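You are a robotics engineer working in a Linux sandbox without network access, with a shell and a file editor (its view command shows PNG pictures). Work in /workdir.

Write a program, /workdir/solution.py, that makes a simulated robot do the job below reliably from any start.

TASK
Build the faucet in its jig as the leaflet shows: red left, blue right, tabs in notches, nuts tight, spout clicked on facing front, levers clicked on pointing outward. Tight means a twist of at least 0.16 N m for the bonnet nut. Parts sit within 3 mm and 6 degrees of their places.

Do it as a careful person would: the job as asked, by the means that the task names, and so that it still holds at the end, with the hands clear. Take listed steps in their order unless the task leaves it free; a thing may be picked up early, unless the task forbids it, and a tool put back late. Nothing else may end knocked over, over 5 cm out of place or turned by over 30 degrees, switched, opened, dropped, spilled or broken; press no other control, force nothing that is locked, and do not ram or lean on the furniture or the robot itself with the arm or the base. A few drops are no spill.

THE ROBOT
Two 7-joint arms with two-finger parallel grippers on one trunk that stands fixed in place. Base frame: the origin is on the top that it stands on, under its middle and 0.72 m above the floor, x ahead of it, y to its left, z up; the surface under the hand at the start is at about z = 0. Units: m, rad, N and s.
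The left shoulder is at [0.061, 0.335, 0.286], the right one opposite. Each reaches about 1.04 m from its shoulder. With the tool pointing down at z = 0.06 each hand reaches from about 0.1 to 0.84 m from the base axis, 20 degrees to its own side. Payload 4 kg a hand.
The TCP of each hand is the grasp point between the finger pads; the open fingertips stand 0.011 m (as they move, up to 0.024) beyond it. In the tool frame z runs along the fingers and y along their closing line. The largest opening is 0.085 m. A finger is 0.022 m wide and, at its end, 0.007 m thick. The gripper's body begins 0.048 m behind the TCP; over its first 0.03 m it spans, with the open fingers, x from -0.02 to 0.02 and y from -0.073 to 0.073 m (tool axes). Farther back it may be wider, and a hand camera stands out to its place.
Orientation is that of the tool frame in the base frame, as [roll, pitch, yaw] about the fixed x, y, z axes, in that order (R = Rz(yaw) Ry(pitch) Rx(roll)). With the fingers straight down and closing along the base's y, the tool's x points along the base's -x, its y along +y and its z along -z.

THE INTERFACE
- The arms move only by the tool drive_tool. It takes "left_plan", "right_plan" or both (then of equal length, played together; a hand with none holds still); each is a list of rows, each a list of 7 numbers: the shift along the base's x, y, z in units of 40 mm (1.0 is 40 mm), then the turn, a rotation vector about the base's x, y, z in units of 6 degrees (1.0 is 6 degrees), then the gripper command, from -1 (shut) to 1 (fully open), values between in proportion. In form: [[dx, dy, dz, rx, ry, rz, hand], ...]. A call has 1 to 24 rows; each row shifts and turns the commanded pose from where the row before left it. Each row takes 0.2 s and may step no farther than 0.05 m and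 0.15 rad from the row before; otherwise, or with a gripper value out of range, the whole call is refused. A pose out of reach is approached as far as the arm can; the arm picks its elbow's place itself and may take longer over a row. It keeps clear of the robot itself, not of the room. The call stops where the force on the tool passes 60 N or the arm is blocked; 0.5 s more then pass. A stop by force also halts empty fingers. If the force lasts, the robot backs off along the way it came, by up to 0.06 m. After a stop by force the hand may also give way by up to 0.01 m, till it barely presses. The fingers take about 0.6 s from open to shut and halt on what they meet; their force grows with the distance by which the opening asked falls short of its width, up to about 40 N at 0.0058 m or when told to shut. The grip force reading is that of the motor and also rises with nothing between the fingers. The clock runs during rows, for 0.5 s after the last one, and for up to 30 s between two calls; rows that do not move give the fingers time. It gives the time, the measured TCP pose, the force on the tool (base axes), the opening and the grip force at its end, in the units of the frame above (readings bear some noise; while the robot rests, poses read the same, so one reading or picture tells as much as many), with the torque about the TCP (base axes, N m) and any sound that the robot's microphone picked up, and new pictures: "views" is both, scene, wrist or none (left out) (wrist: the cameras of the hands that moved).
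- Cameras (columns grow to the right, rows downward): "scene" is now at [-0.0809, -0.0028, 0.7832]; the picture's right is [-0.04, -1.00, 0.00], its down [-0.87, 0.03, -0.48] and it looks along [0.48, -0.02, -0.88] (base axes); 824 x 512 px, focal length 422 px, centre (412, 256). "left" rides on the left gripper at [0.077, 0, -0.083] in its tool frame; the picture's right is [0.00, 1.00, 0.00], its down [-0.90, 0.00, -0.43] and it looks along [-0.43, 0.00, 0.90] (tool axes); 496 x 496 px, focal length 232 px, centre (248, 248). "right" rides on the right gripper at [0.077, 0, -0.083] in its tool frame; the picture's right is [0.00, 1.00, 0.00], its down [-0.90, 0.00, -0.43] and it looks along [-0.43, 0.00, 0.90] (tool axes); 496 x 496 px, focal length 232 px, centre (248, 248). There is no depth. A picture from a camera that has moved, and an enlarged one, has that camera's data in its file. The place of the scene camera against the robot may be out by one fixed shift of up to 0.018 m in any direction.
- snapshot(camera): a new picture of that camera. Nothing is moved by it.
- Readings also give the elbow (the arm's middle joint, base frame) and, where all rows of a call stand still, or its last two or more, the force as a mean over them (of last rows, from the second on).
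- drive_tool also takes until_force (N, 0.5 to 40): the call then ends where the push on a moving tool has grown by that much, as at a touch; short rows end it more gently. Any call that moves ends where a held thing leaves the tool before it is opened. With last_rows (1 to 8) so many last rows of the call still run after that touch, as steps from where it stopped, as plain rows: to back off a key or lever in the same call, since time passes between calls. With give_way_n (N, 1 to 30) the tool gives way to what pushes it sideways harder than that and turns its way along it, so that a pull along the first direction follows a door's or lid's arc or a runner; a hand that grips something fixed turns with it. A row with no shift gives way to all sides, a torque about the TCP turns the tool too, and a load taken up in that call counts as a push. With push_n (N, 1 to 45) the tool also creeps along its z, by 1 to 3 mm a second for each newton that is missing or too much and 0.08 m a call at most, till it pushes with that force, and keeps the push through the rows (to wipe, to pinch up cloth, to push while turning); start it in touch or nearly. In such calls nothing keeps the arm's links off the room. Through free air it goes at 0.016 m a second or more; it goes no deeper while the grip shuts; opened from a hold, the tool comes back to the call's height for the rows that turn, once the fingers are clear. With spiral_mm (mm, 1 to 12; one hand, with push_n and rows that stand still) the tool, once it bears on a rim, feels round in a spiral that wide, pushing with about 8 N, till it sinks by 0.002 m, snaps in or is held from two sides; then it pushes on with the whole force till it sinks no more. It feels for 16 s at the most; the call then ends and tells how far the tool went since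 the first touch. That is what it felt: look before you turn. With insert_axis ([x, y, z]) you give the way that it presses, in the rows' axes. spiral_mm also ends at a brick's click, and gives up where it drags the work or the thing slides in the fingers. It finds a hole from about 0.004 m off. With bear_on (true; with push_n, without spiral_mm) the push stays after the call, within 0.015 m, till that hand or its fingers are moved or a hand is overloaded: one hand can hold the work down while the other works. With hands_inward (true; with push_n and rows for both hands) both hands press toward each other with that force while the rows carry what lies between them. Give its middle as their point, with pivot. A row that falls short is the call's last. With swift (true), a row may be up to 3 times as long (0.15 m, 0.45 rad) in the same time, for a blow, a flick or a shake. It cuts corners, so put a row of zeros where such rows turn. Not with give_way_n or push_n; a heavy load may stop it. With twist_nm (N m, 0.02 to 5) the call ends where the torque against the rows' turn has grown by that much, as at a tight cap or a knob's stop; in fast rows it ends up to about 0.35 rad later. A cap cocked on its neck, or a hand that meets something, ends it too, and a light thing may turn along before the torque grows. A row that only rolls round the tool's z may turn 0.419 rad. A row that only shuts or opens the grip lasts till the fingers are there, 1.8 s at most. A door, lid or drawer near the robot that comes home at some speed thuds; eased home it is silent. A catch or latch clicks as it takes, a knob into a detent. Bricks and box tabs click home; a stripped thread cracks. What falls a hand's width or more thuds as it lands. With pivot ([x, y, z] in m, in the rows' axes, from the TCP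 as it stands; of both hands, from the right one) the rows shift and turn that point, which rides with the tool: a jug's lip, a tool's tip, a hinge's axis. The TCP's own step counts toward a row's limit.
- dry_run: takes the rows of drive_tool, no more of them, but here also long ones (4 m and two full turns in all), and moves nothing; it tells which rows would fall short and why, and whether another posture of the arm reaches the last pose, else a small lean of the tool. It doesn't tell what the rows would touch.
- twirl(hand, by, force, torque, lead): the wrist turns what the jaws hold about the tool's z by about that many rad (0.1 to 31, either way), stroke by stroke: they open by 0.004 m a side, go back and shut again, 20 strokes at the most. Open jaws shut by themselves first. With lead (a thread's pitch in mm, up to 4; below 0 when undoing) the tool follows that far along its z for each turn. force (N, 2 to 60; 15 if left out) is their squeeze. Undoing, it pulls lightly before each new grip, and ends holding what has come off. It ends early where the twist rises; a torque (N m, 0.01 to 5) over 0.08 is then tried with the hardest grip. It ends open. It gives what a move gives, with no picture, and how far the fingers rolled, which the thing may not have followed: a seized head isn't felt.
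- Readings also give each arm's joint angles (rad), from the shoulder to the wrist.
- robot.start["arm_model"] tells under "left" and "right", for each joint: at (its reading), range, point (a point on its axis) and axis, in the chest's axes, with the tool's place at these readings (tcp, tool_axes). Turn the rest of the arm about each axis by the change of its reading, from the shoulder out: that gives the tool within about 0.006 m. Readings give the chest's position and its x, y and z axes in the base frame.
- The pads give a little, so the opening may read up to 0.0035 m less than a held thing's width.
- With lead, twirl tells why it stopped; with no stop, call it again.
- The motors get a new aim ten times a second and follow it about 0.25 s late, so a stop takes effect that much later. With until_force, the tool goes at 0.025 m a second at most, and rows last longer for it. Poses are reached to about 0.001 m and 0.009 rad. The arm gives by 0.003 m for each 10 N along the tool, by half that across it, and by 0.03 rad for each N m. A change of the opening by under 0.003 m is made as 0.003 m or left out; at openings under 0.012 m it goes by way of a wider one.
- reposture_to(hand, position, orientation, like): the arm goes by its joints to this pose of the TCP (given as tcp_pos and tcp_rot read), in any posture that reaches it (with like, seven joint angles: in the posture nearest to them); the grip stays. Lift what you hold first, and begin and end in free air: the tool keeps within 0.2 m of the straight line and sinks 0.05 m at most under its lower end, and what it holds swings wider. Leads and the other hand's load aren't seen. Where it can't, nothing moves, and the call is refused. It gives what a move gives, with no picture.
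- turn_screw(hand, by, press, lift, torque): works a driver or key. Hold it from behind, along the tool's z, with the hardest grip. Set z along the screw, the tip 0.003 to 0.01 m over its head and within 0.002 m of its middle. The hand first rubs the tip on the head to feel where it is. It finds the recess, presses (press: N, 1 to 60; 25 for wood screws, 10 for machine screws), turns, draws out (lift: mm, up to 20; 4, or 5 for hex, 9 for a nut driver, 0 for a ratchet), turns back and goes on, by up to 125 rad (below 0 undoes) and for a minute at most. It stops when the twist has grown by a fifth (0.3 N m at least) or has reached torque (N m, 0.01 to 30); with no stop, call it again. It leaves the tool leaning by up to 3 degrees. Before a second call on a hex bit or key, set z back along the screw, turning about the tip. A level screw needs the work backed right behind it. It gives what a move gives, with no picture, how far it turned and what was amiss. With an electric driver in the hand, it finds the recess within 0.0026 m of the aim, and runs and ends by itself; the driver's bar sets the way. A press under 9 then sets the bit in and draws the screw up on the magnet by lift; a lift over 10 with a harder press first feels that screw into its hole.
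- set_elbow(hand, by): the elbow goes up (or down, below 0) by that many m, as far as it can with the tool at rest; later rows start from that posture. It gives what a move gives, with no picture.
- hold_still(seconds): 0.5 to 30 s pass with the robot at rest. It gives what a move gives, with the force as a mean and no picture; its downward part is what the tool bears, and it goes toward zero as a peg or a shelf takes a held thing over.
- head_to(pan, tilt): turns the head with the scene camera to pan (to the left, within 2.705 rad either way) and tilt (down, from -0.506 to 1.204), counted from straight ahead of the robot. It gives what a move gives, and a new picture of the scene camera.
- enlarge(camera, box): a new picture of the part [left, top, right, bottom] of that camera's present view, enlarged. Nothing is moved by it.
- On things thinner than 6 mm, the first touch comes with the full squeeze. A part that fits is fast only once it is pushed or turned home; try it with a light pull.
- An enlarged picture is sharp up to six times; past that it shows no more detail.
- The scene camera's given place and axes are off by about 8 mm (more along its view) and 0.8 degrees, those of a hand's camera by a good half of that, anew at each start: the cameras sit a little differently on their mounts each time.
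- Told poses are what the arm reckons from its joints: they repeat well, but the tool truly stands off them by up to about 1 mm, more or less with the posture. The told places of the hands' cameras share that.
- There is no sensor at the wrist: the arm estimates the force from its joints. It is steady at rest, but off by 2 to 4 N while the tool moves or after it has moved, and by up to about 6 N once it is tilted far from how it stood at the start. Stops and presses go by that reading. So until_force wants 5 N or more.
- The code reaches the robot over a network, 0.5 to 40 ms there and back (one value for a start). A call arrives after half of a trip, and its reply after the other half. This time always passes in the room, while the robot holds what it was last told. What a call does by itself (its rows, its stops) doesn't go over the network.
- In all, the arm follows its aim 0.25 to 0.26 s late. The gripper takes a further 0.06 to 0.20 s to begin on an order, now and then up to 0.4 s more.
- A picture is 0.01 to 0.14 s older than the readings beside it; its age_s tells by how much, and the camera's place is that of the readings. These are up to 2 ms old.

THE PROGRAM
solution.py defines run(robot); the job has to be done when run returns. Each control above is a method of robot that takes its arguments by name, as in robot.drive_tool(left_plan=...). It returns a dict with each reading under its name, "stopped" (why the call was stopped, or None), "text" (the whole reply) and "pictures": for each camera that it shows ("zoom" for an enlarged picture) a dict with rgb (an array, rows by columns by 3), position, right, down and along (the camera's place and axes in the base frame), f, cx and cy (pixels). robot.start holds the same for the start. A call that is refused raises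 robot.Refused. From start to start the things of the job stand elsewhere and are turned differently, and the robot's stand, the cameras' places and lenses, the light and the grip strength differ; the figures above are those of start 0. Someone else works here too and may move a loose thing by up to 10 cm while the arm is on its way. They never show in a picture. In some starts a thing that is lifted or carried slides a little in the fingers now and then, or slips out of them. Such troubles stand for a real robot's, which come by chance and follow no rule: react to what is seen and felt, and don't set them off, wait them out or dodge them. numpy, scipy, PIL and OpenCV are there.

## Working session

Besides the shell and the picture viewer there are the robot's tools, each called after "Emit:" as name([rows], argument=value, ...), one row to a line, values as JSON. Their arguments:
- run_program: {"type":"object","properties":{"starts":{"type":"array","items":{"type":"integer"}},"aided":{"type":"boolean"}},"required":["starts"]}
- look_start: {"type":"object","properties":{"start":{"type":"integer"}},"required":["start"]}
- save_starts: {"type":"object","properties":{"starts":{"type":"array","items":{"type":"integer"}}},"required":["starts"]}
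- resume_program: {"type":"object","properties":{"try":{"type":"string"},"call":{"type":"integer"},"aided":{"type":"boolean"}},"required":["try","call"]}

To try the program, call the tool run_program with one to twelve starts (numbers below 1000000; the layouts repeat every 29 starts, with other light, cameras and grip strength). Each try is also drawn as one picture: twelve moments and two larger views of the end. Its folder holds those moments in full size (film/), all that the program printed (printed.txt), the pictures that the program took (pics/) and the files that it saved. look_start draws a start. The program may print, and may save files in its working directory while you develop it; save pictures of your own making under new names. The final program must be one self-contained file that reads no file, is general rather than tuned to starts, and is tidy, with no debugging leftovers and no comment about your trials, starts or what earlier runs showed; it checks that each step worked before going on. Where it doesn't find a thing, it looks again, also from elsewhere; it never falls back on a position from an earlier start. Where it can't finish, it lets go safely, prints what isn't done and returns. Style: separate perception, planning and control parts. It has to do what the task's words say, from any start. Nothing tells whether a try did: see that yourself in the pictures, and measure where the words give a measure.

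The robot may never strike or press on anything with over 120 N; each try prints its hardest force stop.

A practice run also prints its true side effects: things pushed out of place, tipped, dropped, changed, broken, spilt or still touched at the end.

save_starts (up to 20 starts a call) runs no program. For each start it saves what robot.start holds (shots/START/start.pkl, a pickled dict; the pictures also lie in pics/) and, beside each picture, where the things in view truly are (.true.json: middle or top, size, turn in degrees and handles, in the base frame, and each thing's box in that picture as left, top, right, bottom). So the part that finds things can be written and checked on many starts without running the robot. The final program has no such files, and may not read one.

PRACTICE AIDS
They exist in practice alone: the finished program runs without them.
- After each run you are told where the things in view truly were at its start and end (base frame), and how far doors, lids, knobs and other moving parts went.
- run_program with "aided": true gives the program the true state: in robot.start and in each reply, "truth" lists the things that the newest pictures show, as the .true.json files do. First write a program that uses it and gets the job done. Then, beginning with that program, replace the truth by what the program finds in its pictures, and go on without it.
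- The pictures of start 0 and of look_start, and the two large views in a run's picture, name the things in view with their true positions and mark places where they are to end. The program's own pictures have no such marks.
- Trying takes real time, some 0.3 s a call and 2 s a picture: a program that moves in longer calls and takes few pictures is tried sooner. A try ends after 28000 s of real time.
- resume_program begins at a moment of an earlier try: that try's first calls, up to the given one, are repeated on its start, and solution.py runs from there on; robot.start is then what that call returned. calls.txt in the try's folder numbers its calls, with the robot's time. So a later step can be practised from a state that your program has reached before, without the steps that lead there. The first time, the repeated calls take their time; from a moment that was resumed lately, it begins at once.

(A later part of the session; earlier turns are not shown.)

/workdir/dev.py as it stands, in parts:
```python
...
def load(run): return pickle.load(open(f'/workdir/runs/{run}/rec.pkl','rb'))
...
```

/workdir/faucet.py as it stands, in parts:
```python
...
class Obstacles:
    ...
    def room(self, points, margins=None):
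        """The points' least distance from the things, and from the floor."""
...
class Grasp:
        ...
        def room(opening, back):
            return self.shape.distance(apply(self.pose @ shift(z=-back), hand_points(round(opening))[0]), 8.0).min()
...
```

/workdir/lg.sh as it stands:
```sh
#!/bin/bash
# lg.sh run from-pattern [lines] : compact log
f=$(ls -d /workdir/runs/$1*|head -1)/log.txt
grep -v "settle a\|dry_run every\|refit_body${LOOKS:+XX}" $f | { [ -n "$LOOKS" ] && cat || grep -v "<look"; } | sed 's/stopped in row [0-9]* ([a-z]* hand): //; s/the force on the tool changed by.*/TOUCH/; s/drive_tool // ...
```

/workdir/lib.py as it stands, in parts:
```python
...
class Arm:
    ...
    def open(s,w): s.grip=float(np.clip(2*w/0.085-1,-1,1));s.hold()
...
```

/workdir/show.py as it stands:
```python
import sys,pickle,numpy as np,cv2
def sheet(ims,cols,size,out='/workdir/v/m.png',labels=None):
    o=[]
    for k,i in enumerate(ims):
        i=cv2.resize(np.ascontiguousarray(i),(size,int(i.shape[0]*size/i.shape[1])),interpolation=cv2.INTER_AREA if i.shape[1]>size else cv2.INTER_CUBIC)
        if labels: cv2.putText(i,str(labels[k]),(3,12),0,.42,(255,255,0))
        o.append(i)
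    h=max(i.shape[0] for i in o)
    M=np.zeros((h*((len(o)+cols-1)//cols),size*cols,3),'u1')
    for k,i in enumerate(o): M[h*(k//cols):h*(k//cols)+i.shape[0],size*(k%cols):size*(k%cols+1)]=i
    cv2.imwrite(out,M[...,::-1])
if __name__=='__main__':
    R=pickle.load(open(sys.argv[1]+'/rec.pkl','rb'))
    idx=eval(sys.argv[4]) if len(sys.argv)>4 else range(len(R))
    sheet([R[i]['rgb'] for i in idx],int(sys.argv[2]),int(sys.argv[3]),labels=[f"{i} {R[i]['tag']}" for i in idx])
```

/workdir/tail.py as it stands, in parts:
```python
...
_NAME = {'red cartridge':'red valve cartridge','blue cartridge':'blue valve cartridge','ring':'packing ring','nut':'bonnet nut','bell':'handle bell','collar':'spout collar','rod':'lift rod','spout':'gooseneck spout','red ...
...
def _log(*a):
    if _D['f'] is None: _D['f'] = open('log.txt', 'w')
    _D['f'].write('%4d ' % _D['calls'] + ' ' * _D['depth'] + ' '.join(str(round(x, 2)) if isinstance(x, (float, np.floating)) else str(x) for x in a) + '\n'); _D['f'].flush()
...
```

Emit:
run_program(starts=[0,32,36,39,15,48,24,22], aided=true)

```text
start 0: the program ran to its end; ended at 1162 s after 659 calls; force stops 0; side effects: none; picture: runs/023_start0/film.png
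truly, at the start (base frame, m): red valve cartridge middle [0.293, 0.043, 0.042], turned -111.0 degrees; packing ring middle [0.17, -0.082, 0.022], turned 0.0 degrees; handle bell middle [0.588, -0.154, 0.028], turned -123.0 degrees; blue valve cartridge middle [0.014, -0.082, 0.009], turned -90.0 degrees; packing ring middle [0.17, -0.017, 0.022], turned 0.0 degrees; handle bell middle [0.528, 0.044, 0.035], turned 171.0 degrees; spout collar middle [0.237, 0.039, 0.023], turned -84.0 degrees; lift rod middle [0.16, 0.053, 0.051], turned 0.0 degrees; bonnet nut middle [0.105, -0.082, 0.02], turned 0.0 degrees; red dot lever middle [0.667, -0.054, 0.02], turned 4.0 degrees; bonnet nut middle [0.105, -0.012, 0.02], turned 0.0 degrees; blue dot lever middle [0.605, -0.053, 0.024], turned 90.0 degrees; gooseneck spout middle [0.385, 0.058, 0.082], turned 90.0 degrees; leaflet middle [0.414, 0.282, 0.133], turned 0.0 degrees; faucet body middle [0.38, -0.062, 0.06], turned 0.0 degrees; faucet parts board middle [0.38, 0.008, 0.036], turned 0.0 degrees
truly, at the end (base frame, m): red valve cartridge middle [0.329, -0.062, 0.094], turned -180.0 degrees; packing ring middle [0.329, -0.063, 0.092], turned 0.0 degrees; handle bell middle [0.431, -0.061, 0.087], turned -101.0 degrees; packing ring middle [0.43, -0.061, 0.092], turned -15.0 degrees; handle bell middle [0.329, -0.062, 0.087], turned 172.0 degrees; spout collar middle [0.379, -0.062, 0.075], turned -95.0 degrees; lift rod middle [0.381, -0.04, 0.103], turned -31.0 degrees; bonnet nut middle [0.328, -0.063, 0.089], turned -179.0 degrees; red dot lever middle [0.304, -0.063, 0.125], turned 2.0 degrees; bonnet nut middle [0.43, -0.062, 0.089], turned 168.0 degrees; blue dot lever middle [0.454, -0.062, 0.125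], turned 1.0 degrees; gooseneck spout middle [0.38, -0.107, 0.157], turned 1.0 degrees; leaflet middle [0.414, 0.282, 0.133], turned 0.0 degrees
right cartridge: the fingers cannot get at the part
right cartridge: there is no free way for the hand
right cartridge: the part is no longer where it was
right cartridge: there is no free way for the hand
right cartridge: the fingers cannot get at the part
right nut: the part is not where it was expected
The faucet is built.

start 32: the program ran to its end; ended at 837 s after 461 calls; force stops 0; side effects: shower door near was changed; pressed on shower door near with the arm or base; picture: runs/023_start32/film.png
truly, at the start (base frame, m): red valve cartridge middle [0.505, -0.039, 0.042], turned -37.0 degrees; packing ring middle [0.63, 0.082, 0.022], turned 180.0 degrees; handle bell middle [0.218, 0.147, 0.029], turned 176.0 degrees; blue valve cartridge middle [0.528, 0.071, 0.042], turned -59.0 degrees; packing ring middle [0.63, 0.017, 0.022], turned -180.0 degrees; handle bell middle [0.255, 0.024, 0.035], turned -74.0 degrees; spout collar middle [0.648, 0.146, 0.011], turned -68.0 degrees; lift rod middle [0.64, -0.053, 0.051], turned -180.0 degrees; bonnet nut middle [0.695, 0.082, 0.02], turned 180.0 degrees; red dot lever middle [0.137, 0.074, 0.023], turned -73.0 degrees; bonnet nut middle [0.7, 0.003, 0.02], turned 68.0 degrees; blue dot lever middle [0.195, 0.053, 0.024], turned -90.0 degrees; gooseneck spout middle [0.415, -0.058, 0.082], turned -90.0 degrees; leaflet middle [0.417, -0.265, 0.133], turned 178.0 degrees; faucet body middle [0.42, 0.062, 0.06], turned -180.0 degrees; faucet parts board middle [0.42, -0.008, 0.036], turned 180.0 degrees
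truly, at the end (base frame, m): red valve cartridge middle [0.472, 0.062, 0.094], turned -1.0 degrees; packing ring middle [0.472, 0.062, 0.092], turned -144.0 degrees; handle bell middle [0.369, 0.062, 0.087], turned 160.0 degrees; blue valve cartridge middle [0.37, 0.061, 0.094], turned 180.0 degrees; handle bell middle [0.472, 0.062, 0.087], turned -45.0 degrees; spout collar middle [0.42, 0.061, 0.075], turned -51.0 degrees; lift rod middle [0.42, 0.038, 0.103], turned 167.0 degrees; bonnet nut middle [0.471, 0.062, 0.089], turned 48.0 degrees; red dot lever middle [0.496, 0.062, 0.125], turned -180.0 degrees; bonnet nut middle [0.369, 0.061, 0.089], turned -89.0 degrees; blue dot lever middle [0.195, 0.053, 0.024], turned -90.0 degrees; gooseneck spout middle [0.42, 0.107, 0.157], turned -179.0 degrees; leaflet middle [0.417, -0.265, 0.133], turned 178.0 degrees
left lever: the hand was stopped on its way: stopped in row 6 (left hand): the arm was blocked (forearm on something outside); the commanded pose is now the measured one
left lever: the hand was stopped on its way: stopped in row 1 (left hand): the arm was blocked (forearm on something outside); the commanded pose is now the measured one
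left lever: the hand was stopped on its way: stopped in row 1 (left hand): the arm was blocked (forearm on something outside); the commanded pose is now the measured one
left lever: the hand was stopped on its way: stopped in row 1 (left hand): the arm was blocked (forearm on something outside); the commanded pose is now the measured one
left lever: the hand was stopped on its way: stopped in row 1 (left hand): the arm was blocked (forearm on something outside); the commanded pose is now the measured one
left lever: the hand was stopped on its way: stopped in row 1 (left hand): the arm was blocked (forearm on something outside); the commanded pose is now the measured one
left lever: the hand was stopped on its way: stopped in row 1 (left hand): the arm was blocked (forearm on something outside); the commanded pose is now the measured one
left lever: the hand was stopped on its way: stopped in row 1 (left hand): the arm was blocked (forearm on something outside); the commanded pose is now the measured one
left lever: the hand was stopped on its way: stopped in row 1 (left hand): the arm was blocked (forearm on something outside); the commanded pose is now the measured one
left lever: the hand was stopped on its way: stopped in row 1 (left hand): the arm was blocked (forearm on something outside); the commanded pose is now the measured one
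left lever: the hand was stopped on its way: stopped in row 1 (left hand): the arm was blocked (forearm on something outside); the commanded pose is now the measured one
left lever: the hand was stopped on its way: stopped in row 1 (left hand): the arm was blocked (forearm on something outside); the commanded pose is now the measured one
left lever: the hand was stopped on its way: stopped in row 1 (left hand): the arm was blocked (forearm on something outside); the commanded pose is now the measured one
Giving up: the left lever could not be fitted
Not fitted: left lever, right lever

start 36: the program ran to its end; ended at 622 s after 276 calls; force stops 0; side effects: none; picture: runs/023_start36/film.png
truly, at the start (base frame, m): red valve cartridge middle [0.069, -0.147, 0.03], turned 5.0 degrees; packing ring middle [0.17, -0.082, 0.022], turned 0.0 degrees; handle bell middle [0.62, -0.148, 0.029], turned 157.0 degrees; blue valve cartridge middle [0.294, 0.019, 0.042], turned 136.0 degrees; packing ring middle [0.17, -0.017, 0.022], turned 0.0 degrees; handle bell middle [0.542, 0.036, 0.035], turned -121.0 degrees; spout collar middle [0.301, -0.137, 0.019], turned -154.0 degrees; lift rod middle [0.16, 0.053, 0.051], turned 0.0 degrees; bonnet nut middle [0.101, -0.074, 0.02], turned 27.0 degrees; red dot lever middle [0.665, -0.053, 0.024], turned -90.0 degrees; bonnet nut middle [0.105, -0.012, 0.02], turned 0.0 degrees; blue dot lever middle [0.605, -0.053, 0.024], turned 90.0 degrees; gooseneck spout middle [0.385, 0.058, 0.082], turned 90.0 degrees; leaflet middle [0.48, 0.27, 0.133], turned 4.0 degrees; faucet body middle [0.38, -0.062, 0.06], turned 0.0 degrees; faucet parts board middle [0.38, 0.008, 0.036], turned 0.0 degrees
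truly, at the end (base frame, m): red valve cartridge middle [0.329, -0.062, 0.094], turned -179.0 degrees; packing ring middle [0.328, -0.063, 0.092], turned 0.0 degrees; handle bell middle [0.62, -0.148, 0.029], turned 158.0 degrees; blue valve cartridge middle [0.431, -0.061, 0.094], turned -179.0 degrees; packing ring middle [0.43, -0.061, 0.092], turned 9.0 degrees; handle bell middle [0.542, 0.036, 0.035], turned -121.0 degrees; spout collar middle [0.301, -0.138, 0.018], turned -153.0 degrees; lift rod middle [0.16, 0.053, 0.051], turned 0.0 degrees; bonnet nut middle [0.328, -0.063, 0.089], turned 142.0 degrees; red dot lever middle [0.665, -0.053, 0.024], turned -90.0 degrees; bonnet nut middle [0.43, -0.062, 0.089], turned -133.0 degrees; blue dot lever middle [0.605, -0.053, 0.024], turned 90.0 degrees; gooseneck spout middle [0.385, 0.058, 0.082], turned 90.0 degrees; leaflet middle [0.48, 0.27, 0.133], turned 4.0 degrees
left cartridge: there is no free way for the hand
right nut: there is no free way for the hand
collar: there is no way to a viewpoint
collar: there is no way to a viewpoint
collar: there is no way to a viewpoint
collar: there is no way to a viewpoint
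collar: there is no way to a viewpoint
collar: there is no way to a viewpoint
collar: there is no way to a viewpoint
collar: there is no way to a viewpoint
collar: there is no way to a viewpoint
collar: there is no way to a viewpoint
collar: there is no way to a viewpoint
collar: there is no way to a viewpoint
collar: there is no way to a viewpoint
collar: there is no way to a viewpoint
Giving up: the collar could not be fitted
Not fitted: collar, left bell, right bell, lift rod, spout, left lever, right lever

start 39: the program ran to its end; ended at 1056 s after 580 calls; force stops 0; side effects: none; picture: runs/023_start39/film.png
truly, at the start (base frame, m): red valve cartridge middle [0.718, -0.043, 0.042], turned 104.0 degrees; packing ring middle [0.63, 0.082, 0.022], turned 180.0 degrees; handle bell middle [0.265, 0.077, 0.035], turned -180.0 degrees; blue valve cartridge middle [0.785, 0.005, 0.009], turned -89.0 degrees; packing ring middle [0.63, 0.017, 0.022], turned -180.0 degrees; handle bell middle [0.288, -0.031, 0.035], turned 91.0 degrees; spout collar middle [0.73, 0.16, 0.011], turned 40.0 degrees; lift rod middle [0.64, -0.053, 0.051], turned -180.0 degrees; bonnet nut middle [0.706, 0.093, 0.02], turned 55.0 degrees; red dot lever middle [0.135, 0.053, 0.024], turned 90.0 degrees; bonnet nut middle [0.695, 0.012, 0.02], turned 180.0 degrees; blue dot lever middle [0.205, 0.055, 0.024], turned -111.0 degrees; gooseneck spout middle [0.415, -0.058, 0.082], turned -90.0 degrees; leaflet middle [0.437, -0.265, 0.133], turned -178.0 degrees; faucet body middle [0.42, 0.062, 0.06], turned 180.0 degrees; faucet parts board middle [0.42, -0.008, 0.036], turned 180.0 degrees
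truly, at the end (base frame, m): packing ring middle [0.47, 0.062, 0.092], turned -148.0 degrees; handle bell middle [0.369, 0.061, 0.087], turned -172.0 degrees; blue valve cartridge middle [0.369, 0.061, 0.094], turned 179.0 degrees; handle bell middle [0.47, 0.063, 0.087], turned 126.0 degrees; spout collar middle [0.42, 0.063, 0.075], turned -8.0 degrees; lift rod middle [0.422, 0.039, 0.103], turned 162.0 degrees; bonnet nut middle [0.369, 0.061, 0.089], turned -88.0 degrees; red dot lever middle [0.495, 0.063, 0.125], turned -178.0 degrees; blue dot lever middle [0.345, 0.061, 0.125], turned -179.0 degrees; gooseneck spout middle [0.419, 0.107, 0.157], turned -179.0 degrees; leaflet middle [0.437, -0.265, 0.133], turned -178.0 degrees
The faucet is built.

start 15: the program ran to its end; ended at 687 s after 366 calls; force stops 0; side effects: shower door near is still touched; picture: runs/023_start15/film.png
truly, at the start (base frame, m): red valve cartridge middle [0.544, 0.018, 0.042], turned 170.0 degrees; packing ring middle [0.63, 0.082, 0.022], turned 180.0 degrees; handle bell middle [0.189, 0.166, 0.023], turned -37.0 degrees; blue valve cartridge middle [0.784, -0.017, 0.009], turned -83.0 degrees; packing ring middle [0.63, 0.017, 0.022], turned 180.0 degrees; handle bell middle [0.258, -0.027, 0.035], turned 10.0 degrees; spout collar middle [0.524, 0.159, 0.011], turned -162.0 degrees; lift rod middle [0.64, -0.053, 0.051], turned -180.0 degrees; bonnet nut middle [0.708, 0.084, 0.02], turned -65.0 degrees; red dot lever middle [0.136, 0.066, 0.02], turned -137.0 degrees; bonnet nut middle [0.695, 0.012, 0.02], turned 180.0 degrees; blue dot lever middle [0.195, 0.053, 0.024], turned -90.0 degrees; gooseneck spout middle [0.415, -0.058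, 0.082], turned -90.0 degrees; faucet body middle [0.42, 0.062, 0.06], turned 180.0 degrees; leaflet middle [0.458, -0.273, 0.133], turned 179.0 degrees; faucet parts board middle [0.42, -0.008, 0.036], turned 180.0 degrees
truly, at the end (base frame, m): red valve cartridge middle [0.472, 0.062, 0.094], turned -179.0 degrees; packing ring middle [0.472, 0.063, 0.092], turned 175.0 degrees; handle bell middle [0.189, 0.166, 0.023], turned -37.0 degrees; blue valve cartridge middle [0.37, 0.061, 0.094], turned 0.0 degrees; handle bell middle [0.471, 0.063, 0.087], turned 36.0 degrees; spout collar middle [0.421, 0.061, 0.075], turned 169.0 degrees; lift rod middle [0.64, -0.053, 0.051], turned -180.0 degrees; bonnet nut middle [0.369, 0.062, 0.089], turned 152.0 degrees; red dot lever middle [0.136, 0.066, 0.02], turned -137.0 degrees; blue dot lever middle [0.195, 0.053, 0.024], turned -90.0 degrees; gooseneck spout middle [0.415, -0.058, 0.082], turned -90.0 degrees; leaflet middle [0.458, -0.273, 0.133], turned 179.0 degrees; faucet body middle [0.42, 0.062, 0.06], turned -179.0 degrees; faucet parts board middle [0.42, -0.008, 0.036], turned -180.0 degrees
d was stopped on its way: stopped in row 8 (left hand): the arm was blocked (upper arm on something outside); the commanded pose is now the measured one
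right bell: the hand was stopped on its way: stopped in row 1 (left hand): the arm was blocked (upper arm on something outside); the commanded pose is now the measured one
right bell: the hand was stopped on its way: stopped in row 1 (left hand): the arm was blocked (upper arm on something outside); the commanded pose is now the measured one
right bell: the hand was stopped on its way: stopped in row 1 (left hand): the arm was blocked (upper arm on something outside); the commanded pose is now the measured one
right bell: the hand was stopped on its way: stopped in row 1 (left hand): the arm was blocked (upper arm on something outside); the commanded pose is now the measured one
right bell: the hand was stopped on its way: stopped in row 1 (left hand): the arm was blocked (upper arm on something outside); the commanded pose is now the measured one
right bell: the hand was stopped on its way: stopped in row 1 (left hand): the arm was blocked (upper arm on something outside); the commanded pose is now the measured one
right bell: the hand was stopped on its way: stopped in row 1 (left hand): the arm was blocked (upper arm on something outside); the commanded pose is now the measured one
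right bell: the hand was stopped on its way: stopped in row 1 (left hand): the arm was blocked (upper arm on something outside); the commanded pose is now the measured one
right bell: the hand was stopped on its way: stopped in row 1 (left hand): the arm was blocked (upper arm on something outside); the commanded pose is now the measured one
right bell: the hand was stopped on its way: stopped in row 1 (left hand): the arm was blocked (upper arm on something outside); the commanded pose is now the measured one
right bell: the hand was stopped on its way: stopped in row 1 (left hand): the arm was blocked (upper arm on something outside); the commanded pose is now the measured one
right bell: the hand was stopped on its way: stopped in row 1 (left hand): the arm was blocked (upper arm on something outside); the commanded pose is now the measured one
right bell: the hand was stopped on its way: stopped in row 1 (left hand): the arm was blocked (upper arm on something outside); the commanded pose is now the measured one
Giving up: the right bell could not be fitted
Not fitted: right bell, lift rod, spout, left lever, right lever

start 48: the program ran to its end; ended at 1005 s after 590 calls; force stops 0; side effects: none; picture: runs/023_start48/film.png
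truly, at the start (base frame, m): red valve cartridge middle [0.683, 0.156, 0.03], turned 168.0 degrees; packing ring middle [0.63, 0.082, 0.022], turned -180.0 degrees; handle bell middle [0.222, 0.147, 0.029], turned 68.0 degrees; blue valve cartridge middle [0.638, 0.176, 0.009], turned 178.0 degrees; packing ring middle [0.63, 0.017, 0.022], turned -180.0 degrees; handle bell middle [0.219, -0.031, 0.035], turned 29.0 degrees; spout collar middle [0.725, -0.063, 0.023], turned 139.0 degrees; lift rod middle [0.64, -0.053, 0.051], turned -180.0 degrees; bonnet nut middle [0.695, 0.082, 0.02], turned 180.0 degrees; red dot lever middle [0.154, 0.062, 0.02], turned 89.0 degrees; bonnet nut middle [0.695, 0.012, 0.02], turned 180.0 degrees; blue dot lever middle [0.195, 0.053, 0.024], turned -90.0 degrees; gooseneck spout middle [0.415, -0.058, 0.082], turned -90.0 degrees; leaflet middle [0.426, -0.272, 0.133], turned -179.0 degrees; faucet body middle [0.42, 0.062, 0.06], turned -180.0 degrees; faucet parts board middle [0.42, -0.008, 0.036], turned 180.0 degrees
truly, at the end (base frame, m): red valve cartridge middle [0.471, 0.062, 0.094], turned -180.0 degrees; packing ring middle [0.471, 0.062, 0.092], turned 165.0 degrees; handle bell middle [0.47, 0.064, 0.087], turned 49.0 degrees; blue valve cartridge middle [0.369, 0.061, 0.094], turned -179.0 degrees; packing ring middle [0.369, 0.061, 0.092], turned 163.0 degrees; handle bell middle [0.37, 0.061, 0.087], turned 58.0 degrees; spout collar middle [0.42, 0.062, 0.075], turned 121.0 degrees; lift rod middle [0.419, 0.037, 0.103], turned 161.0 degrees; bonnet nut middle [0.47, 0.063, 0.089], turned 47.0 degrees; red dot lever middle [0.494, 0.064, 0.125], turned -176.0 degrees; bonnet nut middle [0.368, 0.061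, 0.089], turned 32.0 degrees; blue dot lever middle [0.344, 0.061, 0.125], turned -180.0 degrees; gooseneck spout middle [0.419, 0.107, 0.157], turned -180.0 degrees; leaflet middle [0.426, -0.272, 0.133], turned -179.0 degrees
The faucet is built.

start 24: the program ran to its end; ended at 1108 s after 648 calls; force stops 0; side effects: none; picture: runs/023_start24/film.png
truly, at the start (base frame, m): red valve cartridge middle [0.249, -0.203, 0.009], turned 148.0 degrees; packing ring middle [0.17, -0.082, 0.022], turned 0.0 degrees; handle bell middle [0.6, -0.15, 0.029], turned -133.0 degrees; blue valve cartridge middle [0.284, -0.179, 0.009], turned -163.0 degrees; packing ring middle [0.17, -0.017, 0.022], turned 0.0 degrees; handle bell middle [0.56, 0.043, 0.035], turned -104.0 degrees; spout collar middle [0.236, -0.137, 0.019], turned -176.0 degrees; lift rod middle [0.16, 0.053, 0.051], turned 0.0 degrees; bonnet nut middle [0.105, -0.082, 0.02], turned 0.0 degrees; red dot lever middle [0.665, -0.053, 0.024], turned -90.0 degrees; bonnet nut middle [0.118, 0.005, 0.02], turned -112.0 degrees; blue dot lever middle [0.605, -0.053, 0.024], turned 90.0 degrees; gooseneck spout middle [0.385, 0.058, 0.082], turned 90.0 degrees; faucet body middle [0.38, -0.062, 0.06], turned 0.0 degrees; leaflet middle [0.417, 0.27, 0.133], turned 2.0 degrees; faucet parts board middle [0.38, 0.008, 0.036], turned 0.0 degrees
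truly, at the end (base frame, m): red valve cartridge middle [0.329, -0.062, 0.094], turned 178.0 degrees; packing ring middle [0.328, -0.062, 0.092], turned 15.0 degrees; handle bell middle [0.43, -0.063, 0.087], turned -117.0 degrees; blue valve cartridge middle [0.431, -0.062, 0.094], turned 1.0 degrees; packing ring middle [0.431, -0.061, 0.092], turned 14.0 degrees; handle bell middle [0.329, -0.062, 0.087], turned -96.0 degrees; spout collar middle [0.379, -0.062, 0.075], turned -162.0 degrees; lift rod middle [0.38, -0.038, 0.103], turned -30.0 degrees; red dot lever middle [0.304, -0.061, 0.125], turned -4.0 degrees; bonnet nut middle [0.328, -0.063, 0.089], turned -178.0 degrees; blue dot lever middle [0.454, -0.063, 0.125], turned 0.0 degrees; gooseneck spout middle [0.379, -0.108, 0.157], turned -1.0 degrees; leaflet middle [0.417, 0.27, 0.133], turned 2.0 degrees
right nut: there is no free way for the hand
The faucet is built.

start 22: the program ran to its end; ended at 1189 s after 689 calls; force stops 0; side effects: none; picture: runs/023_start22/film.png
truly, at the start (base frame, m): red valve cartridge middle [0.723, -0.047, 0.042], turned 141.0 degrees; packing ring middle [0.63, 0.082, 0.022], turned 180.0 degrees; handle bell middle [0.265, 0.077, 0.035], turned -180.0 degrees; blue valve cartridge middle [0.559, -0.03, 0.042], turned -117.0 degrees; packing ring middle [0.63, 0.017, 0.022], turned -180.0 degrees; handle bell middle [0.3, -0.025, 0.035], turned 3.0 degrees; spout collar middle [0.572, 0.177, 0.011], turned -128.0 degrees; lift rod middle [0.64, -0.053, 0.051], turned -180.0 degrees; bonnet nut middle [0.711, 0.096, 0.02], turned -39.0 degrees; red dot lever middle [0.135, 0.053, 0.024], turned 90.0 degrees; bonnet nut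 middle [0.695, 0.012, 0.02], turned 180.0 degrees; blue dot lever middle [0.195, 0.071, 0.021], turned -42.0 degrees; gooseneck spout middle [0.415, -0.058, 0.082], turned -90.0 degrees; leaflet middle [0.389, -0.267, 0.133], turned -177.0 degrees; faucet body middle [0.42, 0.062, 0.06], turned 180.0 degrees; faucet parts board middle [0.42, -0.008, 0.036], turned 180.0 degrees
truly, at the end (base frame, m): red valve cartridge middle [0.472, 0.062, 0.094], turned -180.0 degrees; packing ring middle [0.473, 0.062, 0.092], turned -106.0 degrees; handle bell middle [0.369, 0.061, 0.087], turned -177.0 degrees; blue valve cartridge middle [0.37, 0.061, 0.094], turned -178.0 degrees; packing ring middle [0.371, 0.061, 0.092], turned 66.0 degrees; handle bell middle [0.472, 0.063, 0.087], turned 34.0 degrees; spout collar middle [0.42, 0.062, 0.075], turned -176.0 degrees; lift rod middle [0.422, 0.041, 0.103], turned 166.0 degrees; bonnet nut middle [0.37, 0.061, 0.089], turned 152.0 degrees; red dot lever middle [0.496, 0.064, 0.125], turned -177.0 degrees; bonnet nut middle [0.472, 0.062, 0.089], turned 107.0 degrees; blue dot lever middle [0.346, 0.061, 0.125], turned -180.0 degrees; gooseneck spout middle [0.421, 0.107, 0.157], turned -180.0 degrees; leaflet middle [0.389, -0.267, 0.133], turned -177.0 degrees
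left nut: the fingers did not close on the part
left nut: the part is not where it was expected
right bell: the part slipped out of the fingers
spout: the part is not where it was expected
right lever: the part slipped out of the fingers
The faucet is built.
```

View /workdir/runs/023_start32/film.png

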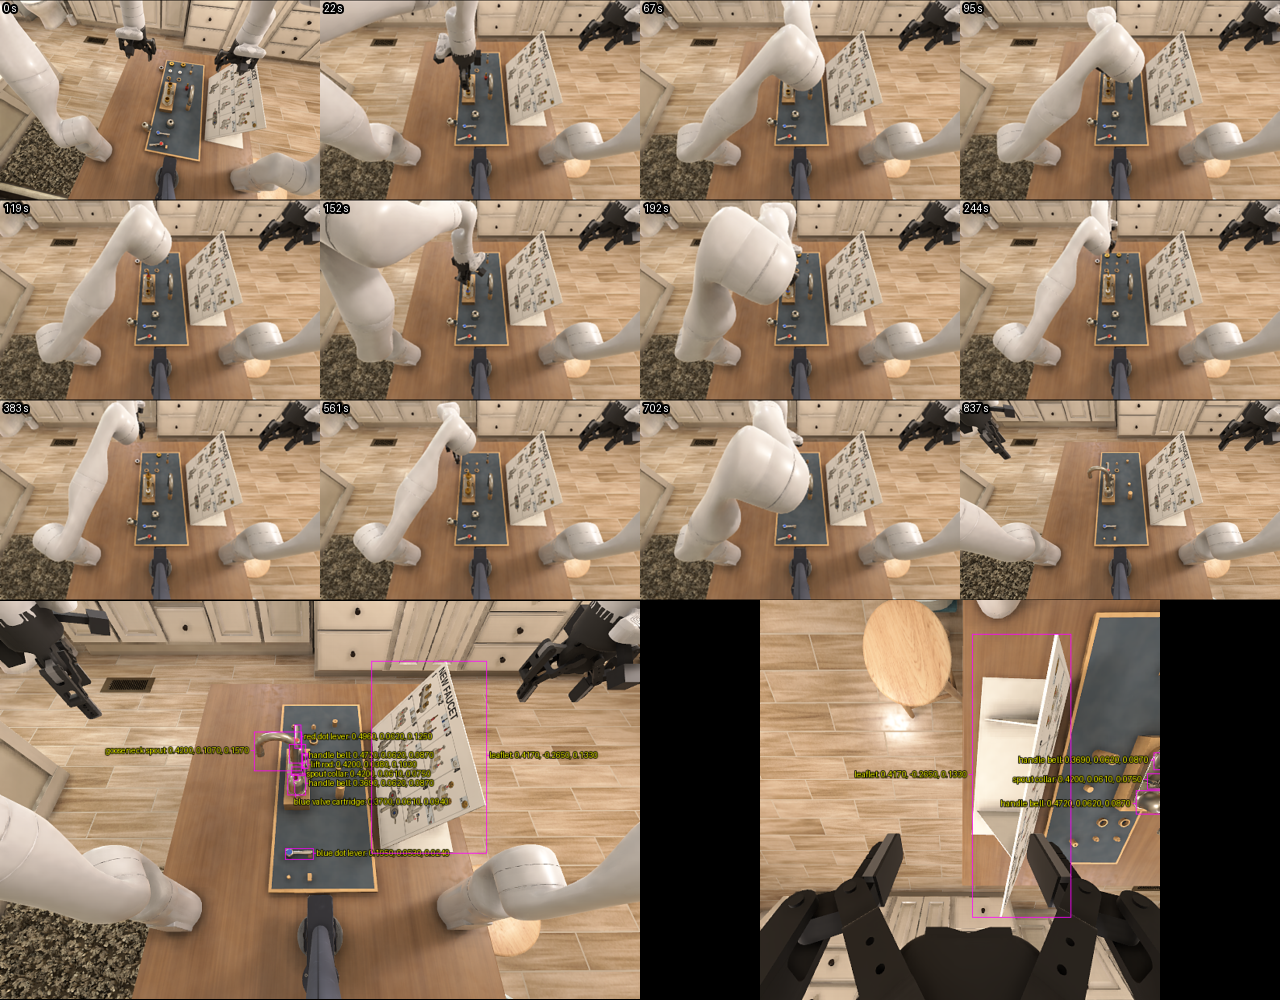

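```bash
cd /workdir; ls runs/023_start32/film runs/023_start32/pics | head -30; for s in 32 15; do LOOKS=1 ./lg.sh 023_start$s "fill" 4000 | grep -B9 -A3 -m1 "blocked" | cut -c1-190; echo; done
```

```text
runs/023_start32/film:
00_0s.png
01_22s.png
02_67s.png
03_95s.png
04_119s.png
05_152s.png
06_192s.png
07_244s.png
08_383s.png
09_561s.png
10_702s.png
11_837s.png

runs/023_start32/pics:
000_left.json
000_left.png
000_right.json
000_right.png
000_scene.json
000_scene.png
006_scene.json
006_scene.png
011_zoom.json
011_zoom.png
014_zoom.json
014_zoom.png
016_zoom.json
016_zoom.png
018_zoom.json
 402 examine
 406 <look 78 [371.2 99.2 285.5 0.1 -0.1 90.2] 
 408 <look 79 [467. 195. 286. 0.2 0. 120.1] 
 408 <refit_body 0.55 [419.5 62.5 -0.2 0.1 -179.9] 
 408 <locate spout 0.43 [419.5 62.1 86.1 0. 90.8] ERR[-0.1 -0. -2.2 0. -0.2] 
 408 <examine True off place [0.2 0.3 0.1 0.6] fast True ERR[-0.1 -0. -2.2 0. -0.2] (7.7s)
 408 fill left lever ==================== t 756.2 cpu 109.31 wait 1427.61
 408 inspect
 411 <look 80 [184.8 169.5 184. 0.2 0.1 120.2] 
 412 . {} t 763.3 [72. 169.4 184.8] F [-0.3 -0.9 -0.2] w 85.2 the arm was blocked (forearm on somethin 
 412 SETBACK inspect the hand was stopped on its way: the arm was blocked (forearm on something outside); the commanded pose is now the measured one
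 412 make_safe
 412 inspect

 343 examine
 347 <look 64 [419.4 110.4 184.7 -0.2 -0.1 150. ] 
 349 <look 65 [323.2 110.1 184.6 -0.2 0.3 120. ] 
 349 <refit_body 0.58 [420.1 62.8 0.7 0.3 -179.5] 
 349 <locate bell 0.44 [471.2 63. 65.3 0. 29.7] ERR[0.2 -0. 1.3 0. 0. ] 
 349 <examine True off place [0.2 0.6 0.3 0. ] fast False ERR[0.2 -0. 1.3 0. 0. ] (6.9s)
 349 fill right bell ==================== t 665.6 cpu 81.74 wait 1313.89
 349 inspect
 351 <look 66 [237.9 208.1 184.4 -0.3 0.1 120.1] 
 352 . {} t 669.7 [77.1 168. 185.5] F [0.1 -0.4 -0.2] w 85.3 the arm was blocked (upper arm on someth 
 352 SETBACK inspect the hand was stopped on its way: the arm was blocked (upper arm on something outside); the commanded pose is now the measured one
 352 make_safe
 352 inspect
```

```bash
cd /workdir
cat > hook.py <<'E'
def _run(robot):
    r = robot._r
    out = []
    for pan in (0.8, 1.6, 2.6, -0.8, -1.6, -2.6):
        a = r.head_to(pan=pan, tilt=0.55)
        out.append(a['pictures']['scene'])
        for t in a.get('truth', []):
            if t['name'] not in _NAME.values(): _log(pan, t)
    pickle.dump(out, open('room.pkl', 'wb'))
E
LOOKS=1 ./lg.sh 023_start36 "fill" 4000 | grep -B14 -A3 -m2 "no free way" | cut -c1-190;  LOOKS=1 ./lg.sh 023_start36 "fill collar" 6 | cut -c1-190
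```

```text
 47 fill left cartridge ==================== t 79.1 cpu 24.42 wait 81.1
 47 inspect
 50 <look 16 [69.8 -146.1 183.9 -0. -0. -210.5] 
 52 <look 17 [-74.8 -145.7 184.8 0.1 0.2 -150.1] 
 52 <locate red cartridge 0.66 [68.4 -147.3 -0.5 0. 94.9] ERR[-0.6 -0.3 -0.5 0. -0.1] (1.1s)
 53 <plan_step mounts True cost 2.28 w 8.8 lean 0.18 open 22.8 22.8 [70.2 -143.5 62.1 -9.1 4.3 -115.1] [330.6 -58.8 126.7 -8.8 5.1 -119.9] 
 53 take
 54 grip 23.2
 54 <plan_route NONE [-74.7 -147.1 185. 0. -0. -150. ] [73.5 -136.4 106.4 -9.1 4.3 -115.1] 
 54 SETBACK take there is no free way for the hand
 54 make_safe
 54 inspect
 57 <look 18 [-75.2 -145.7 184.6 0.1 0.2 -150.2] 
--
 220 inspect
 222 <look 49 [151.4 36.3 185.1 -0. -0.2 -209.9] 
 222 <plan_route NONE [152.2 36. 185. 0. -0. -210. ] [8.2 -108. 185. 0. -0. -180. ] 
 222 <locate nut 0.71 [103.9 -12.3 11.3 0. -0. ] ERR[-1.1 -0.3 -0.7 0. -0. ] 
 223 <plan_step mounts False cost 5.83 w 31 lean 0.0 open 45 45 [113.9 -18.1 40.8 15. 26. -210. ] [479.5 -201.5 29.6 -15. 26. -150. ] 
 223 take
 224 grip 45.1
 227 <look 50 [132.4 -29. 79.5 14.9 26. -210. ] 
 227 <quality 0.75 [103.8 -11.6 11.5 0.6 -0.1] ERR[-1.2 0.4 -0.5 0.6 -0.1] 
 229 . {'until_force': 9} t 437.1 [113.7 -17.2 40.8] F [-1. 0.1 1.3] w 45.1 None 
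 230 grip 30.7
 230 <take opening 30.7 of 31 
 232 set_down
 232 <plan_route NONE [114.9 -17.7 86.3 15. 26. -210. ] [479.1 -201.7 54.5 -15. 26. -150. ] 
 232 SETBACK set_down there is no free way for the hand
 232 make_safe
 234 set_down
 238 <look 51 [478.7 -211.9 53.5 15.1 25.9 -210. ] 
 274 fill collar ==================== t 596.0 cpu 61.9 wait 1249.68
 274 inspect
 274 <plan_route NONE [-206.6 -105.2 185. 0. -0. -150. ] [379.6 -61.9 250.1 -0.2 0.2 -269.3] 
 274 <plan_route NONE [-206.6 -57.2 185. 0. -0. -210. ] [379.6 -61.9 250.1 -0.2 0.2 -269.3] 
 274 <plan_route NONE [331.5 33.6 185. 0. -0. -210. ] [-62.6 -153.2 185. 0. -0. -180. ] 
 274 <plan_route NONE [331.5 33.6 185. 0. -0. -210. ] [-206.6 -153.2 185. 0. -0. -150. ] 
```

Emit:
run_program(starts=[0,3], aided=true)

```text
start 0: the program ran to its end; ended at 11 s after 6 calls; force stops 0; side effects: none; picture: runs/024_start0/film.png
truly, at the start (base frame, m): red valve cartridge middle [0.293, 0.043, 0.042], turned -111.0 degrees; packing ring middle [0.17, -0.082, 0.022], turned 0.0 degrees; handle bell middle [0.588, -0.154, 0.028], turned -123.0 degrees; blue valve cartridge middle [0.014, -0.082, 0.009], turned -90.0 degrees; packing ring middle [0.17, -0.017, 0.022], turned 0.0 degrees; handle bell middle [0.528, 0.044, 0.035], turned 171.0 degrees; spout collar middle [0.237, 0.039, 0.023], turned -84.0 degrees; lift rod middle [0.16, 0.053, 0.051], turned 0.0 degrees; bonnet nut middle [0.105, -0.082, 0.02], turned 0.0 degrees; red dot lever middle [0.667, -0.054, 0.02], turned 4.0 degrees; bonnet nut middle [0.105, -0.012, 0.02], turned 0.0 degrees; blue dot lever middle [0.605, -0.053, 0.024], turned 90.0 degrees; gooseneck spout middle [0.385, 0.058, 0.082], turned 90.0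 degrees; leaflet middle [0.414, 0.282, 0.133], turned 0.0 degrees; faucet body middle [0.38, -0.062, 0.06], turned 0.0 degrees; faucet parts board middle [0.38, 0.008, 0.036], turned 0.0 degrees
truly, at the end (base frame, m): red valve cartridge middle [0.293, 0.043, 0.042], turned -111.0 degrees; packing ring middle [0.17, -0.082, 0.022], turned 0.0 degrees; handle bell middle [0.588, -0.154, 0.028], turned -123.0 degrees; packing ring middle [0.17, -0.017, 0.022], turned 0.0 degrees; handle bell middle [0.528, 0.044, 0.035], turned 171.0 degrees; spout collar middle [0.237, 0.039, 0.023], turned -84.0 degrees; lift rod middle [0.16, 0.053, 0.051], turned 0.0 degrees; bonnet nut middle [0.105, -0.082, 0.02], turned 0.0 degrees; red dot lever middle [0.667, -0.054, 0.02], turned 4.0 degrees; bonnet nut middle [0.105, -0.012, 0.02], turned 0.0 degrees; blue dot lever middle [0.605, -0.053, 0.024], turned 90.0 degrees; gooseneck spout middle [0.385, 0.058, 0.082], turned 90.0 degrees; leaflet middle [0.414, 0.282, 0.133], turned 0.0 degrees; faucet body middle [0.38, -0.062, 0.06], turned 0.0 degrees; faucet parts board middle [0.38, 0.008, 0.036], turned 0.0 degrees

start 3: the program ran to its end; ended at 10 s after 6 calls; force stops 0; side effects: none; picture: runs/024_start3/film.png
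truly, at the start (base frame, m): red valve cartridge middle [0.505, -0.039, 0.042], turned -37.0 degrees; packing ring middle [0.63, 0.082, 0.022], turned 180.0 degrees; handle bell middle [0.218, 0.147, 0.029], turned 176.0 degrees; blue valve cartridge middle [0.528, 0.071, 0.042], turned -59.0 degrees; packing ring middle [0.63, 0.017, 0.022], turned -180.0 degrees; handle bell middle [0.255, 0.024, 0.035], turned -74.0 degrees; spout collar middle [0.648, 0.146, 0.011], turned -68.0 degrees; lift rod middle [0.64, -0.053, 0.051], turned -180.0 degrees; bonnet nut middle [0.695, 0.082, 0.02], turned 180.0 degrees; red dot lever middle [0.137, 0.074, 0.023], turned -73.0 degrees; bonnet nut middle [0.7, 0.003, 0.02], turned 68.0 degrees; blue dot lever middle [0.195, 0.053, 0.024], turned -90.0 degrees; gooseneck spout middle [0.415, -0.058, 0.082], turned -90.0 degrees; leaflet middle [0.417, -0.265, 0.133], turned 178.0 degrees; faucet body middle [0.42, 0.062, 0.06], turned -180.0 degrees; faucet parts board middle [0.42, -0.008, 0.036], turned 180.0 degrees
truly, at the end (base frame, m): red valve cartridge middle [0.505, -0.039, 0.042], turned -37.0 degrees; packing ring middle [0.63, 0.082, 0.022], turned 180.0 degrees; handle bell middle [0.218, 0.147, 0.029], turned 176.0 degrees; blue valve cartridge middle [0.528, 0.071, 0.042], turned -59.0 degrees; packing ring middle [0.63, 0.017, 0.022], turned -180.0 degrees; handle bell middle [0.255, 0.024, 0.035], turned -74.0 degrees; spout collar middle [0.648, 0.146, 0.011], turned -68.0 degrees; lift rod middle [0.64, -0.053, 0.051], turned -180.0 degrees; bonnet nut middle [0.695, 0.082, 0.02], turned 180.0 degrees; bonnet nut middle [0.7, 0.003, 0.02], turned 68.0 degrees; blue dot lever middle [0.195, 0.053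, 0.024], turned -90.0 degrees; gooseneck spout middle [0.415, -0.058, 0.082], turned -90.0 degrees; leaflet middle [0.417, -0.265, 0.133], turned 178.0 degrees; faucet body middle [0.42, 0.062, 0.06], turned -180.0 degrees; faucet parts board middle [0.42, -0.008, 0.036], turned 180.0 degrees
```

```bash
cd /workdir && rm hook.py; export OPENBLAS_NUM_THREADS=1 PYTHONPATH=$PYTHONPATH:/workdir; for s in 0 3; do grep "name" runs/024_start$s/log.txt | cut -c1-330; done; python - <<'E'
from dev import *
ims=[];lab=[]
for s in (3,0):
    R=pickle.load(open(f'runs/024_start{s}/room.pkl','rb'))
    for p,r in zip((0.8,1.6,2.6,-0.8,-1.6,-2.6),R): ims.append(r['rgb']);lab.append(f'{s} {p}')
sheet(ims,3,520,labels=lab)
E
```

```text
   0 0.8 {'name': 'leaflet', 'centre': [0.414, 0.282, 0.133], 'size': [0.42, 0.193, 0.265], 'yaw': 0.0, 'tilt': 0, 'foot_top_z': [0.0, 0.265]}
   0 0.8 {'name': 'faucet body', 'centre': [0.38, -0.062, 0.06], 'size': [0.158, 0.056, 0.088], 'yaw': 0.0, 'tilt': 0, 'foot_top_z': [0.016, 0.104]}
   0 0.8 {'name': 'faucet parts board', 'centre': [0.38, 0.008, 0.036], 'size': [0.64, 0.27, 0.072], 'yaw': 0.0, 'tilt': 0, 'foot_top_z': [0.0, 0.072]}
   0 1.6 {'name': 'leaflet', 'centre': [0.414, 0.282, 0.133], 'size': [0.42, 0.193, 0.265], 'yaw': 0.0, 'tilt': 0, 'foot_top_z': [0.0, 0.265]}
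   0 1.6 {'name': 'faucet body', 'centre': [0.38, -0.062, 0.06], 'size': [0.158, 0.056, 0.088], 'yaw': 0.0, 'tilt': 0, 'foot_top_z': [0.016, 0.104]}
   0 1.6 {'name': 'faucet parts board', 'centre': [0.38, 0.008, 0.036], 'size': [0.64, 0.27, 0.072], 'yaw': 0.0, 'tilt': 0, 'foot_top_z': [0.0, 0.072]}
   0 2.6 {'name': 'leaflet', 'centre': [0.414, 0.282, 0.133], 'size': [0.42, 0.193, 0.265], 'yaw': 0.0, 'tilt': 0, 'foot_top_z': [0.0, 0.265]}
   0 2.6 {'name': 'faucet body', 'centre': [0.38, -0.062, 0.06], 'size': [0.158, 0.056, 0.088], 'yaw': 0.0, 'tilt': 0, 'foot_top_z': [0.016, 0.104]}
   0 2.6 {'name': 'faucet parts board', 'centre': [0.38, 0.008, 0.036], 'size': [0.64, 0.27, 0.072], 'yaw': 0.0, 'tilt': 0, 'foot_top_z': [0.0, 0.072]}
   0 -0.8 {'name': 'leaflet', 'centre': [0.414, 0.282, 0.133], 'size': [0.42, 0.193, 0.265], 'yaw': 0.0, 'tilt': 0, 'foot_top_z': [0.0, 0.265]}
   0 -0.8 {'name': 'faucet body', 'centre': [0.38, -0.062, 0.06], 'size': [0.158, 0.056, 0.088], 'yaw': 0.0, 'tilt': 0, 'foot_top_z': [0.016, 0.104]}
   0 -0.8 {'name': 'faucet parts board', 'centre': [0.38, 0.008, 0.036], 'size': [0.64, 0.27, 0.072], 'yaw': 0.0, 'tilt': 0, 'foot_top_z': [0.0, 0.072]}
   0 -1.6 {'name': 'leaflet', 'centre': [0.414, 0.282, 0.133], 'size': [0.42, 0.193, 0.265], 'yaw': 0.0, 'tilt': 0, 'foot_top_z': [0.0, 0.265]}
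   0 -1.6 {'name': 'faucet body', 'centre': [0.38, -0.062, 0.06], 'size': [0.158, 0.056, 0.088], 'yaw': 0.0, 'tilt': 0, 'foot_top_z': [0.016, 0.104]}
   0 -1.6 {'name': 'faucet parts board', 'centre': [0.38, 0.008, 0.036], 'size': [0.64, 0.27, 0.072], 'yaw': 0.0, 'tilt': 0, 'foot_top_z': [0.0, 0.072]}
   0 -2.6 {'name': 'leaflet', 'centre': [0.414, 0.282, 0.133], 'size': [0.42, 0.193, 0.265], 'yaw': 0.0, 'tilt': 0, 'foot_top_z': [0.0, 0.265]}
   0 -2.6 {'name': 'faucet body', 'centre': [0.38, -0.062, 0.06], 'size': [0.158, 0.056, 0.088], 'yaw': 0.0, 'tilt': 0, 'foot_top_z': [0.016, 0.104]}
   0 -2.6 {'name': 'faucet parts board', 'centre': [0.38, 0.008, 0.036], 'size': [0.64, 0.27, 0.072], 'yaw': 0.0, 'tilt': 0, 'foot_top_z': [0.0, 0.072]}
   0 0.8 {'name': 'leaflet', 'centre': [0.417, -0.265, 0.133], 'size': [0.42, 0.193, 0.265], 'yaw': 178.0, 'tilt': 0, 'foot_top_z': [0.0, 0.265]}
   0 0.8 {'name': 'faucet body', 'centre': [0.42, 0.062, 0.06], 'size': [0.158, 0.056, 0.088], 'yaw': -180.0, 'tilt': 0, 'foot_top_z': [0.016, 0.104]}
   0 0.8 {'name': 'faucet parts board', 'centre': [0.42, -0.008, 0.036], 'size': [0.64, 0.27, 0.072], 'yaw': 180.0, 'tilt': 0, 'foot_top_z': [0.0, 0.072]}
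   0 1.6 {'name': 'leaflet', 'centre': [0.417, -0.265, 0.133], 'size': [0.42, 0.193, 0.265], 'yaw': 178.0, 'tilt': 0, 'foot_top_z': [0.0, 0.265]}
   0 1.6 {'name': 'faucet body', 'centre': [0.42, 0.062, 0.06], 'size': [0.158, 0.056, 0.088], 'yaw': -180.0, 'tilt': 0, 'foot_top_z': [0.016, 0.104]}
   0 1.6 {'name': 'faucet parts board', 'centre': [0.42, -0.008, 0.036], 'size': [0.64, 0.27, 0.072], 'yaw': 180.0, 'tilt': 0, 'foot_top_z': [0.0, 0.072]}
   0 2.6 {'name': 'leaflet', 'centre': [0.417, -0.265, 0.133], 'size': [0.42, 0.193, 0.265], 'yaw': 178.0, 'tilt': 0, 'foot_top_z': [0.0, 0.265]}
   0 2.6 {'name': 'faucet body', 'centre': [0.42, 0.062, 0.06], 'size': [0.158, 0.056, 0.088], 'yaw': -180.0, 'tilt': 0, 'foot_top_z': [0.016, 0.104]}
   0 2.6 {'name': 'faucet parts board', 'centre': [0.42, -0.008, 0.036], 'size': [0.64, 0.27, 0.072], 'yaw': 180.0, 'tilt': 0, 'foot_top_z': [0.0, 0.072]}
   0 -0.8 {'name': 'leaflet', 'centre': [0.417, -0.265, 0.133], 'size': [0.42, 0.193, 0.265], 'yaw': 178.0, 'tilt': 0, 'foot_top_z': [0.0, 0.265]}
   0 -0.8 {'name': 'faucet body', 'centre': [0.42, 0.062, 0.06], 'size': [0.158, 0.056, 0.088], 'yaw': -180.0, 'tilt': 0, 'foot_top_z': [0.016, 0.104]}
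   0 -0.8 {'name': 'faucet parts board', 'centre': [0.42, -0.008, 0.036], 'size': [0.64, 0.27, 0.072], 'yaw': 180.0, 'tilt': 0, 'foot_top_z': [0.0, 0.072]}
   0 -1.6 {'name': 'leaflet', 'centre': [0.417, -0.265, 0.133], 'size': [0.42, 0.193, 0.265], 'yaw': 178.0, 'tilt': 0, 'foot_top_z': [0.0, 0.265]}
   0 -1.6 {'name': 'faucet body', 'centre': [0.42, 0.062, 0.06], 'size': [0.158, 0.056, 0.088], 'yaw': -180.0, 'tilt': 0, 'foot_top_z': [0.016, 0.104]}
   0 -1.6 {'name': 'faucet parts board', 'centre': [0.42, -0.008, 0.036], 'size': [0.64, 0.27, 0.072], 'yaw': 180.0, 'tilt': 0, 'foot_top_z': [0.0, 0.072]}
   0 -2.6 {'name': 'leaflet', 'centre': [0.417, -0.265, 0.133], 'size': [0.42, 0.193, 0.265], 'yaw': 178.0, 'tilt': 0, 'foot_top_z': [0.0, 0.265]}
   0 -2.6 {'name': 'faucet body', 'centre': [0.42, 0.062, 0.06], 'size': [0.158, 0.056, 0.088], 'yaw': -180.0, 'tilt': 0, 'foot_top_z': [0.016, 0.104]}
   0 -2.6 {'name': 'faucet parts board', 'centre': [0.42, -0.008, 0.036], 'size': [0.64, 0.27, 0.072], 'yaw': 180.0, 'tilt': 0, 'foot_top_z': [0.0, 0.072]}
```

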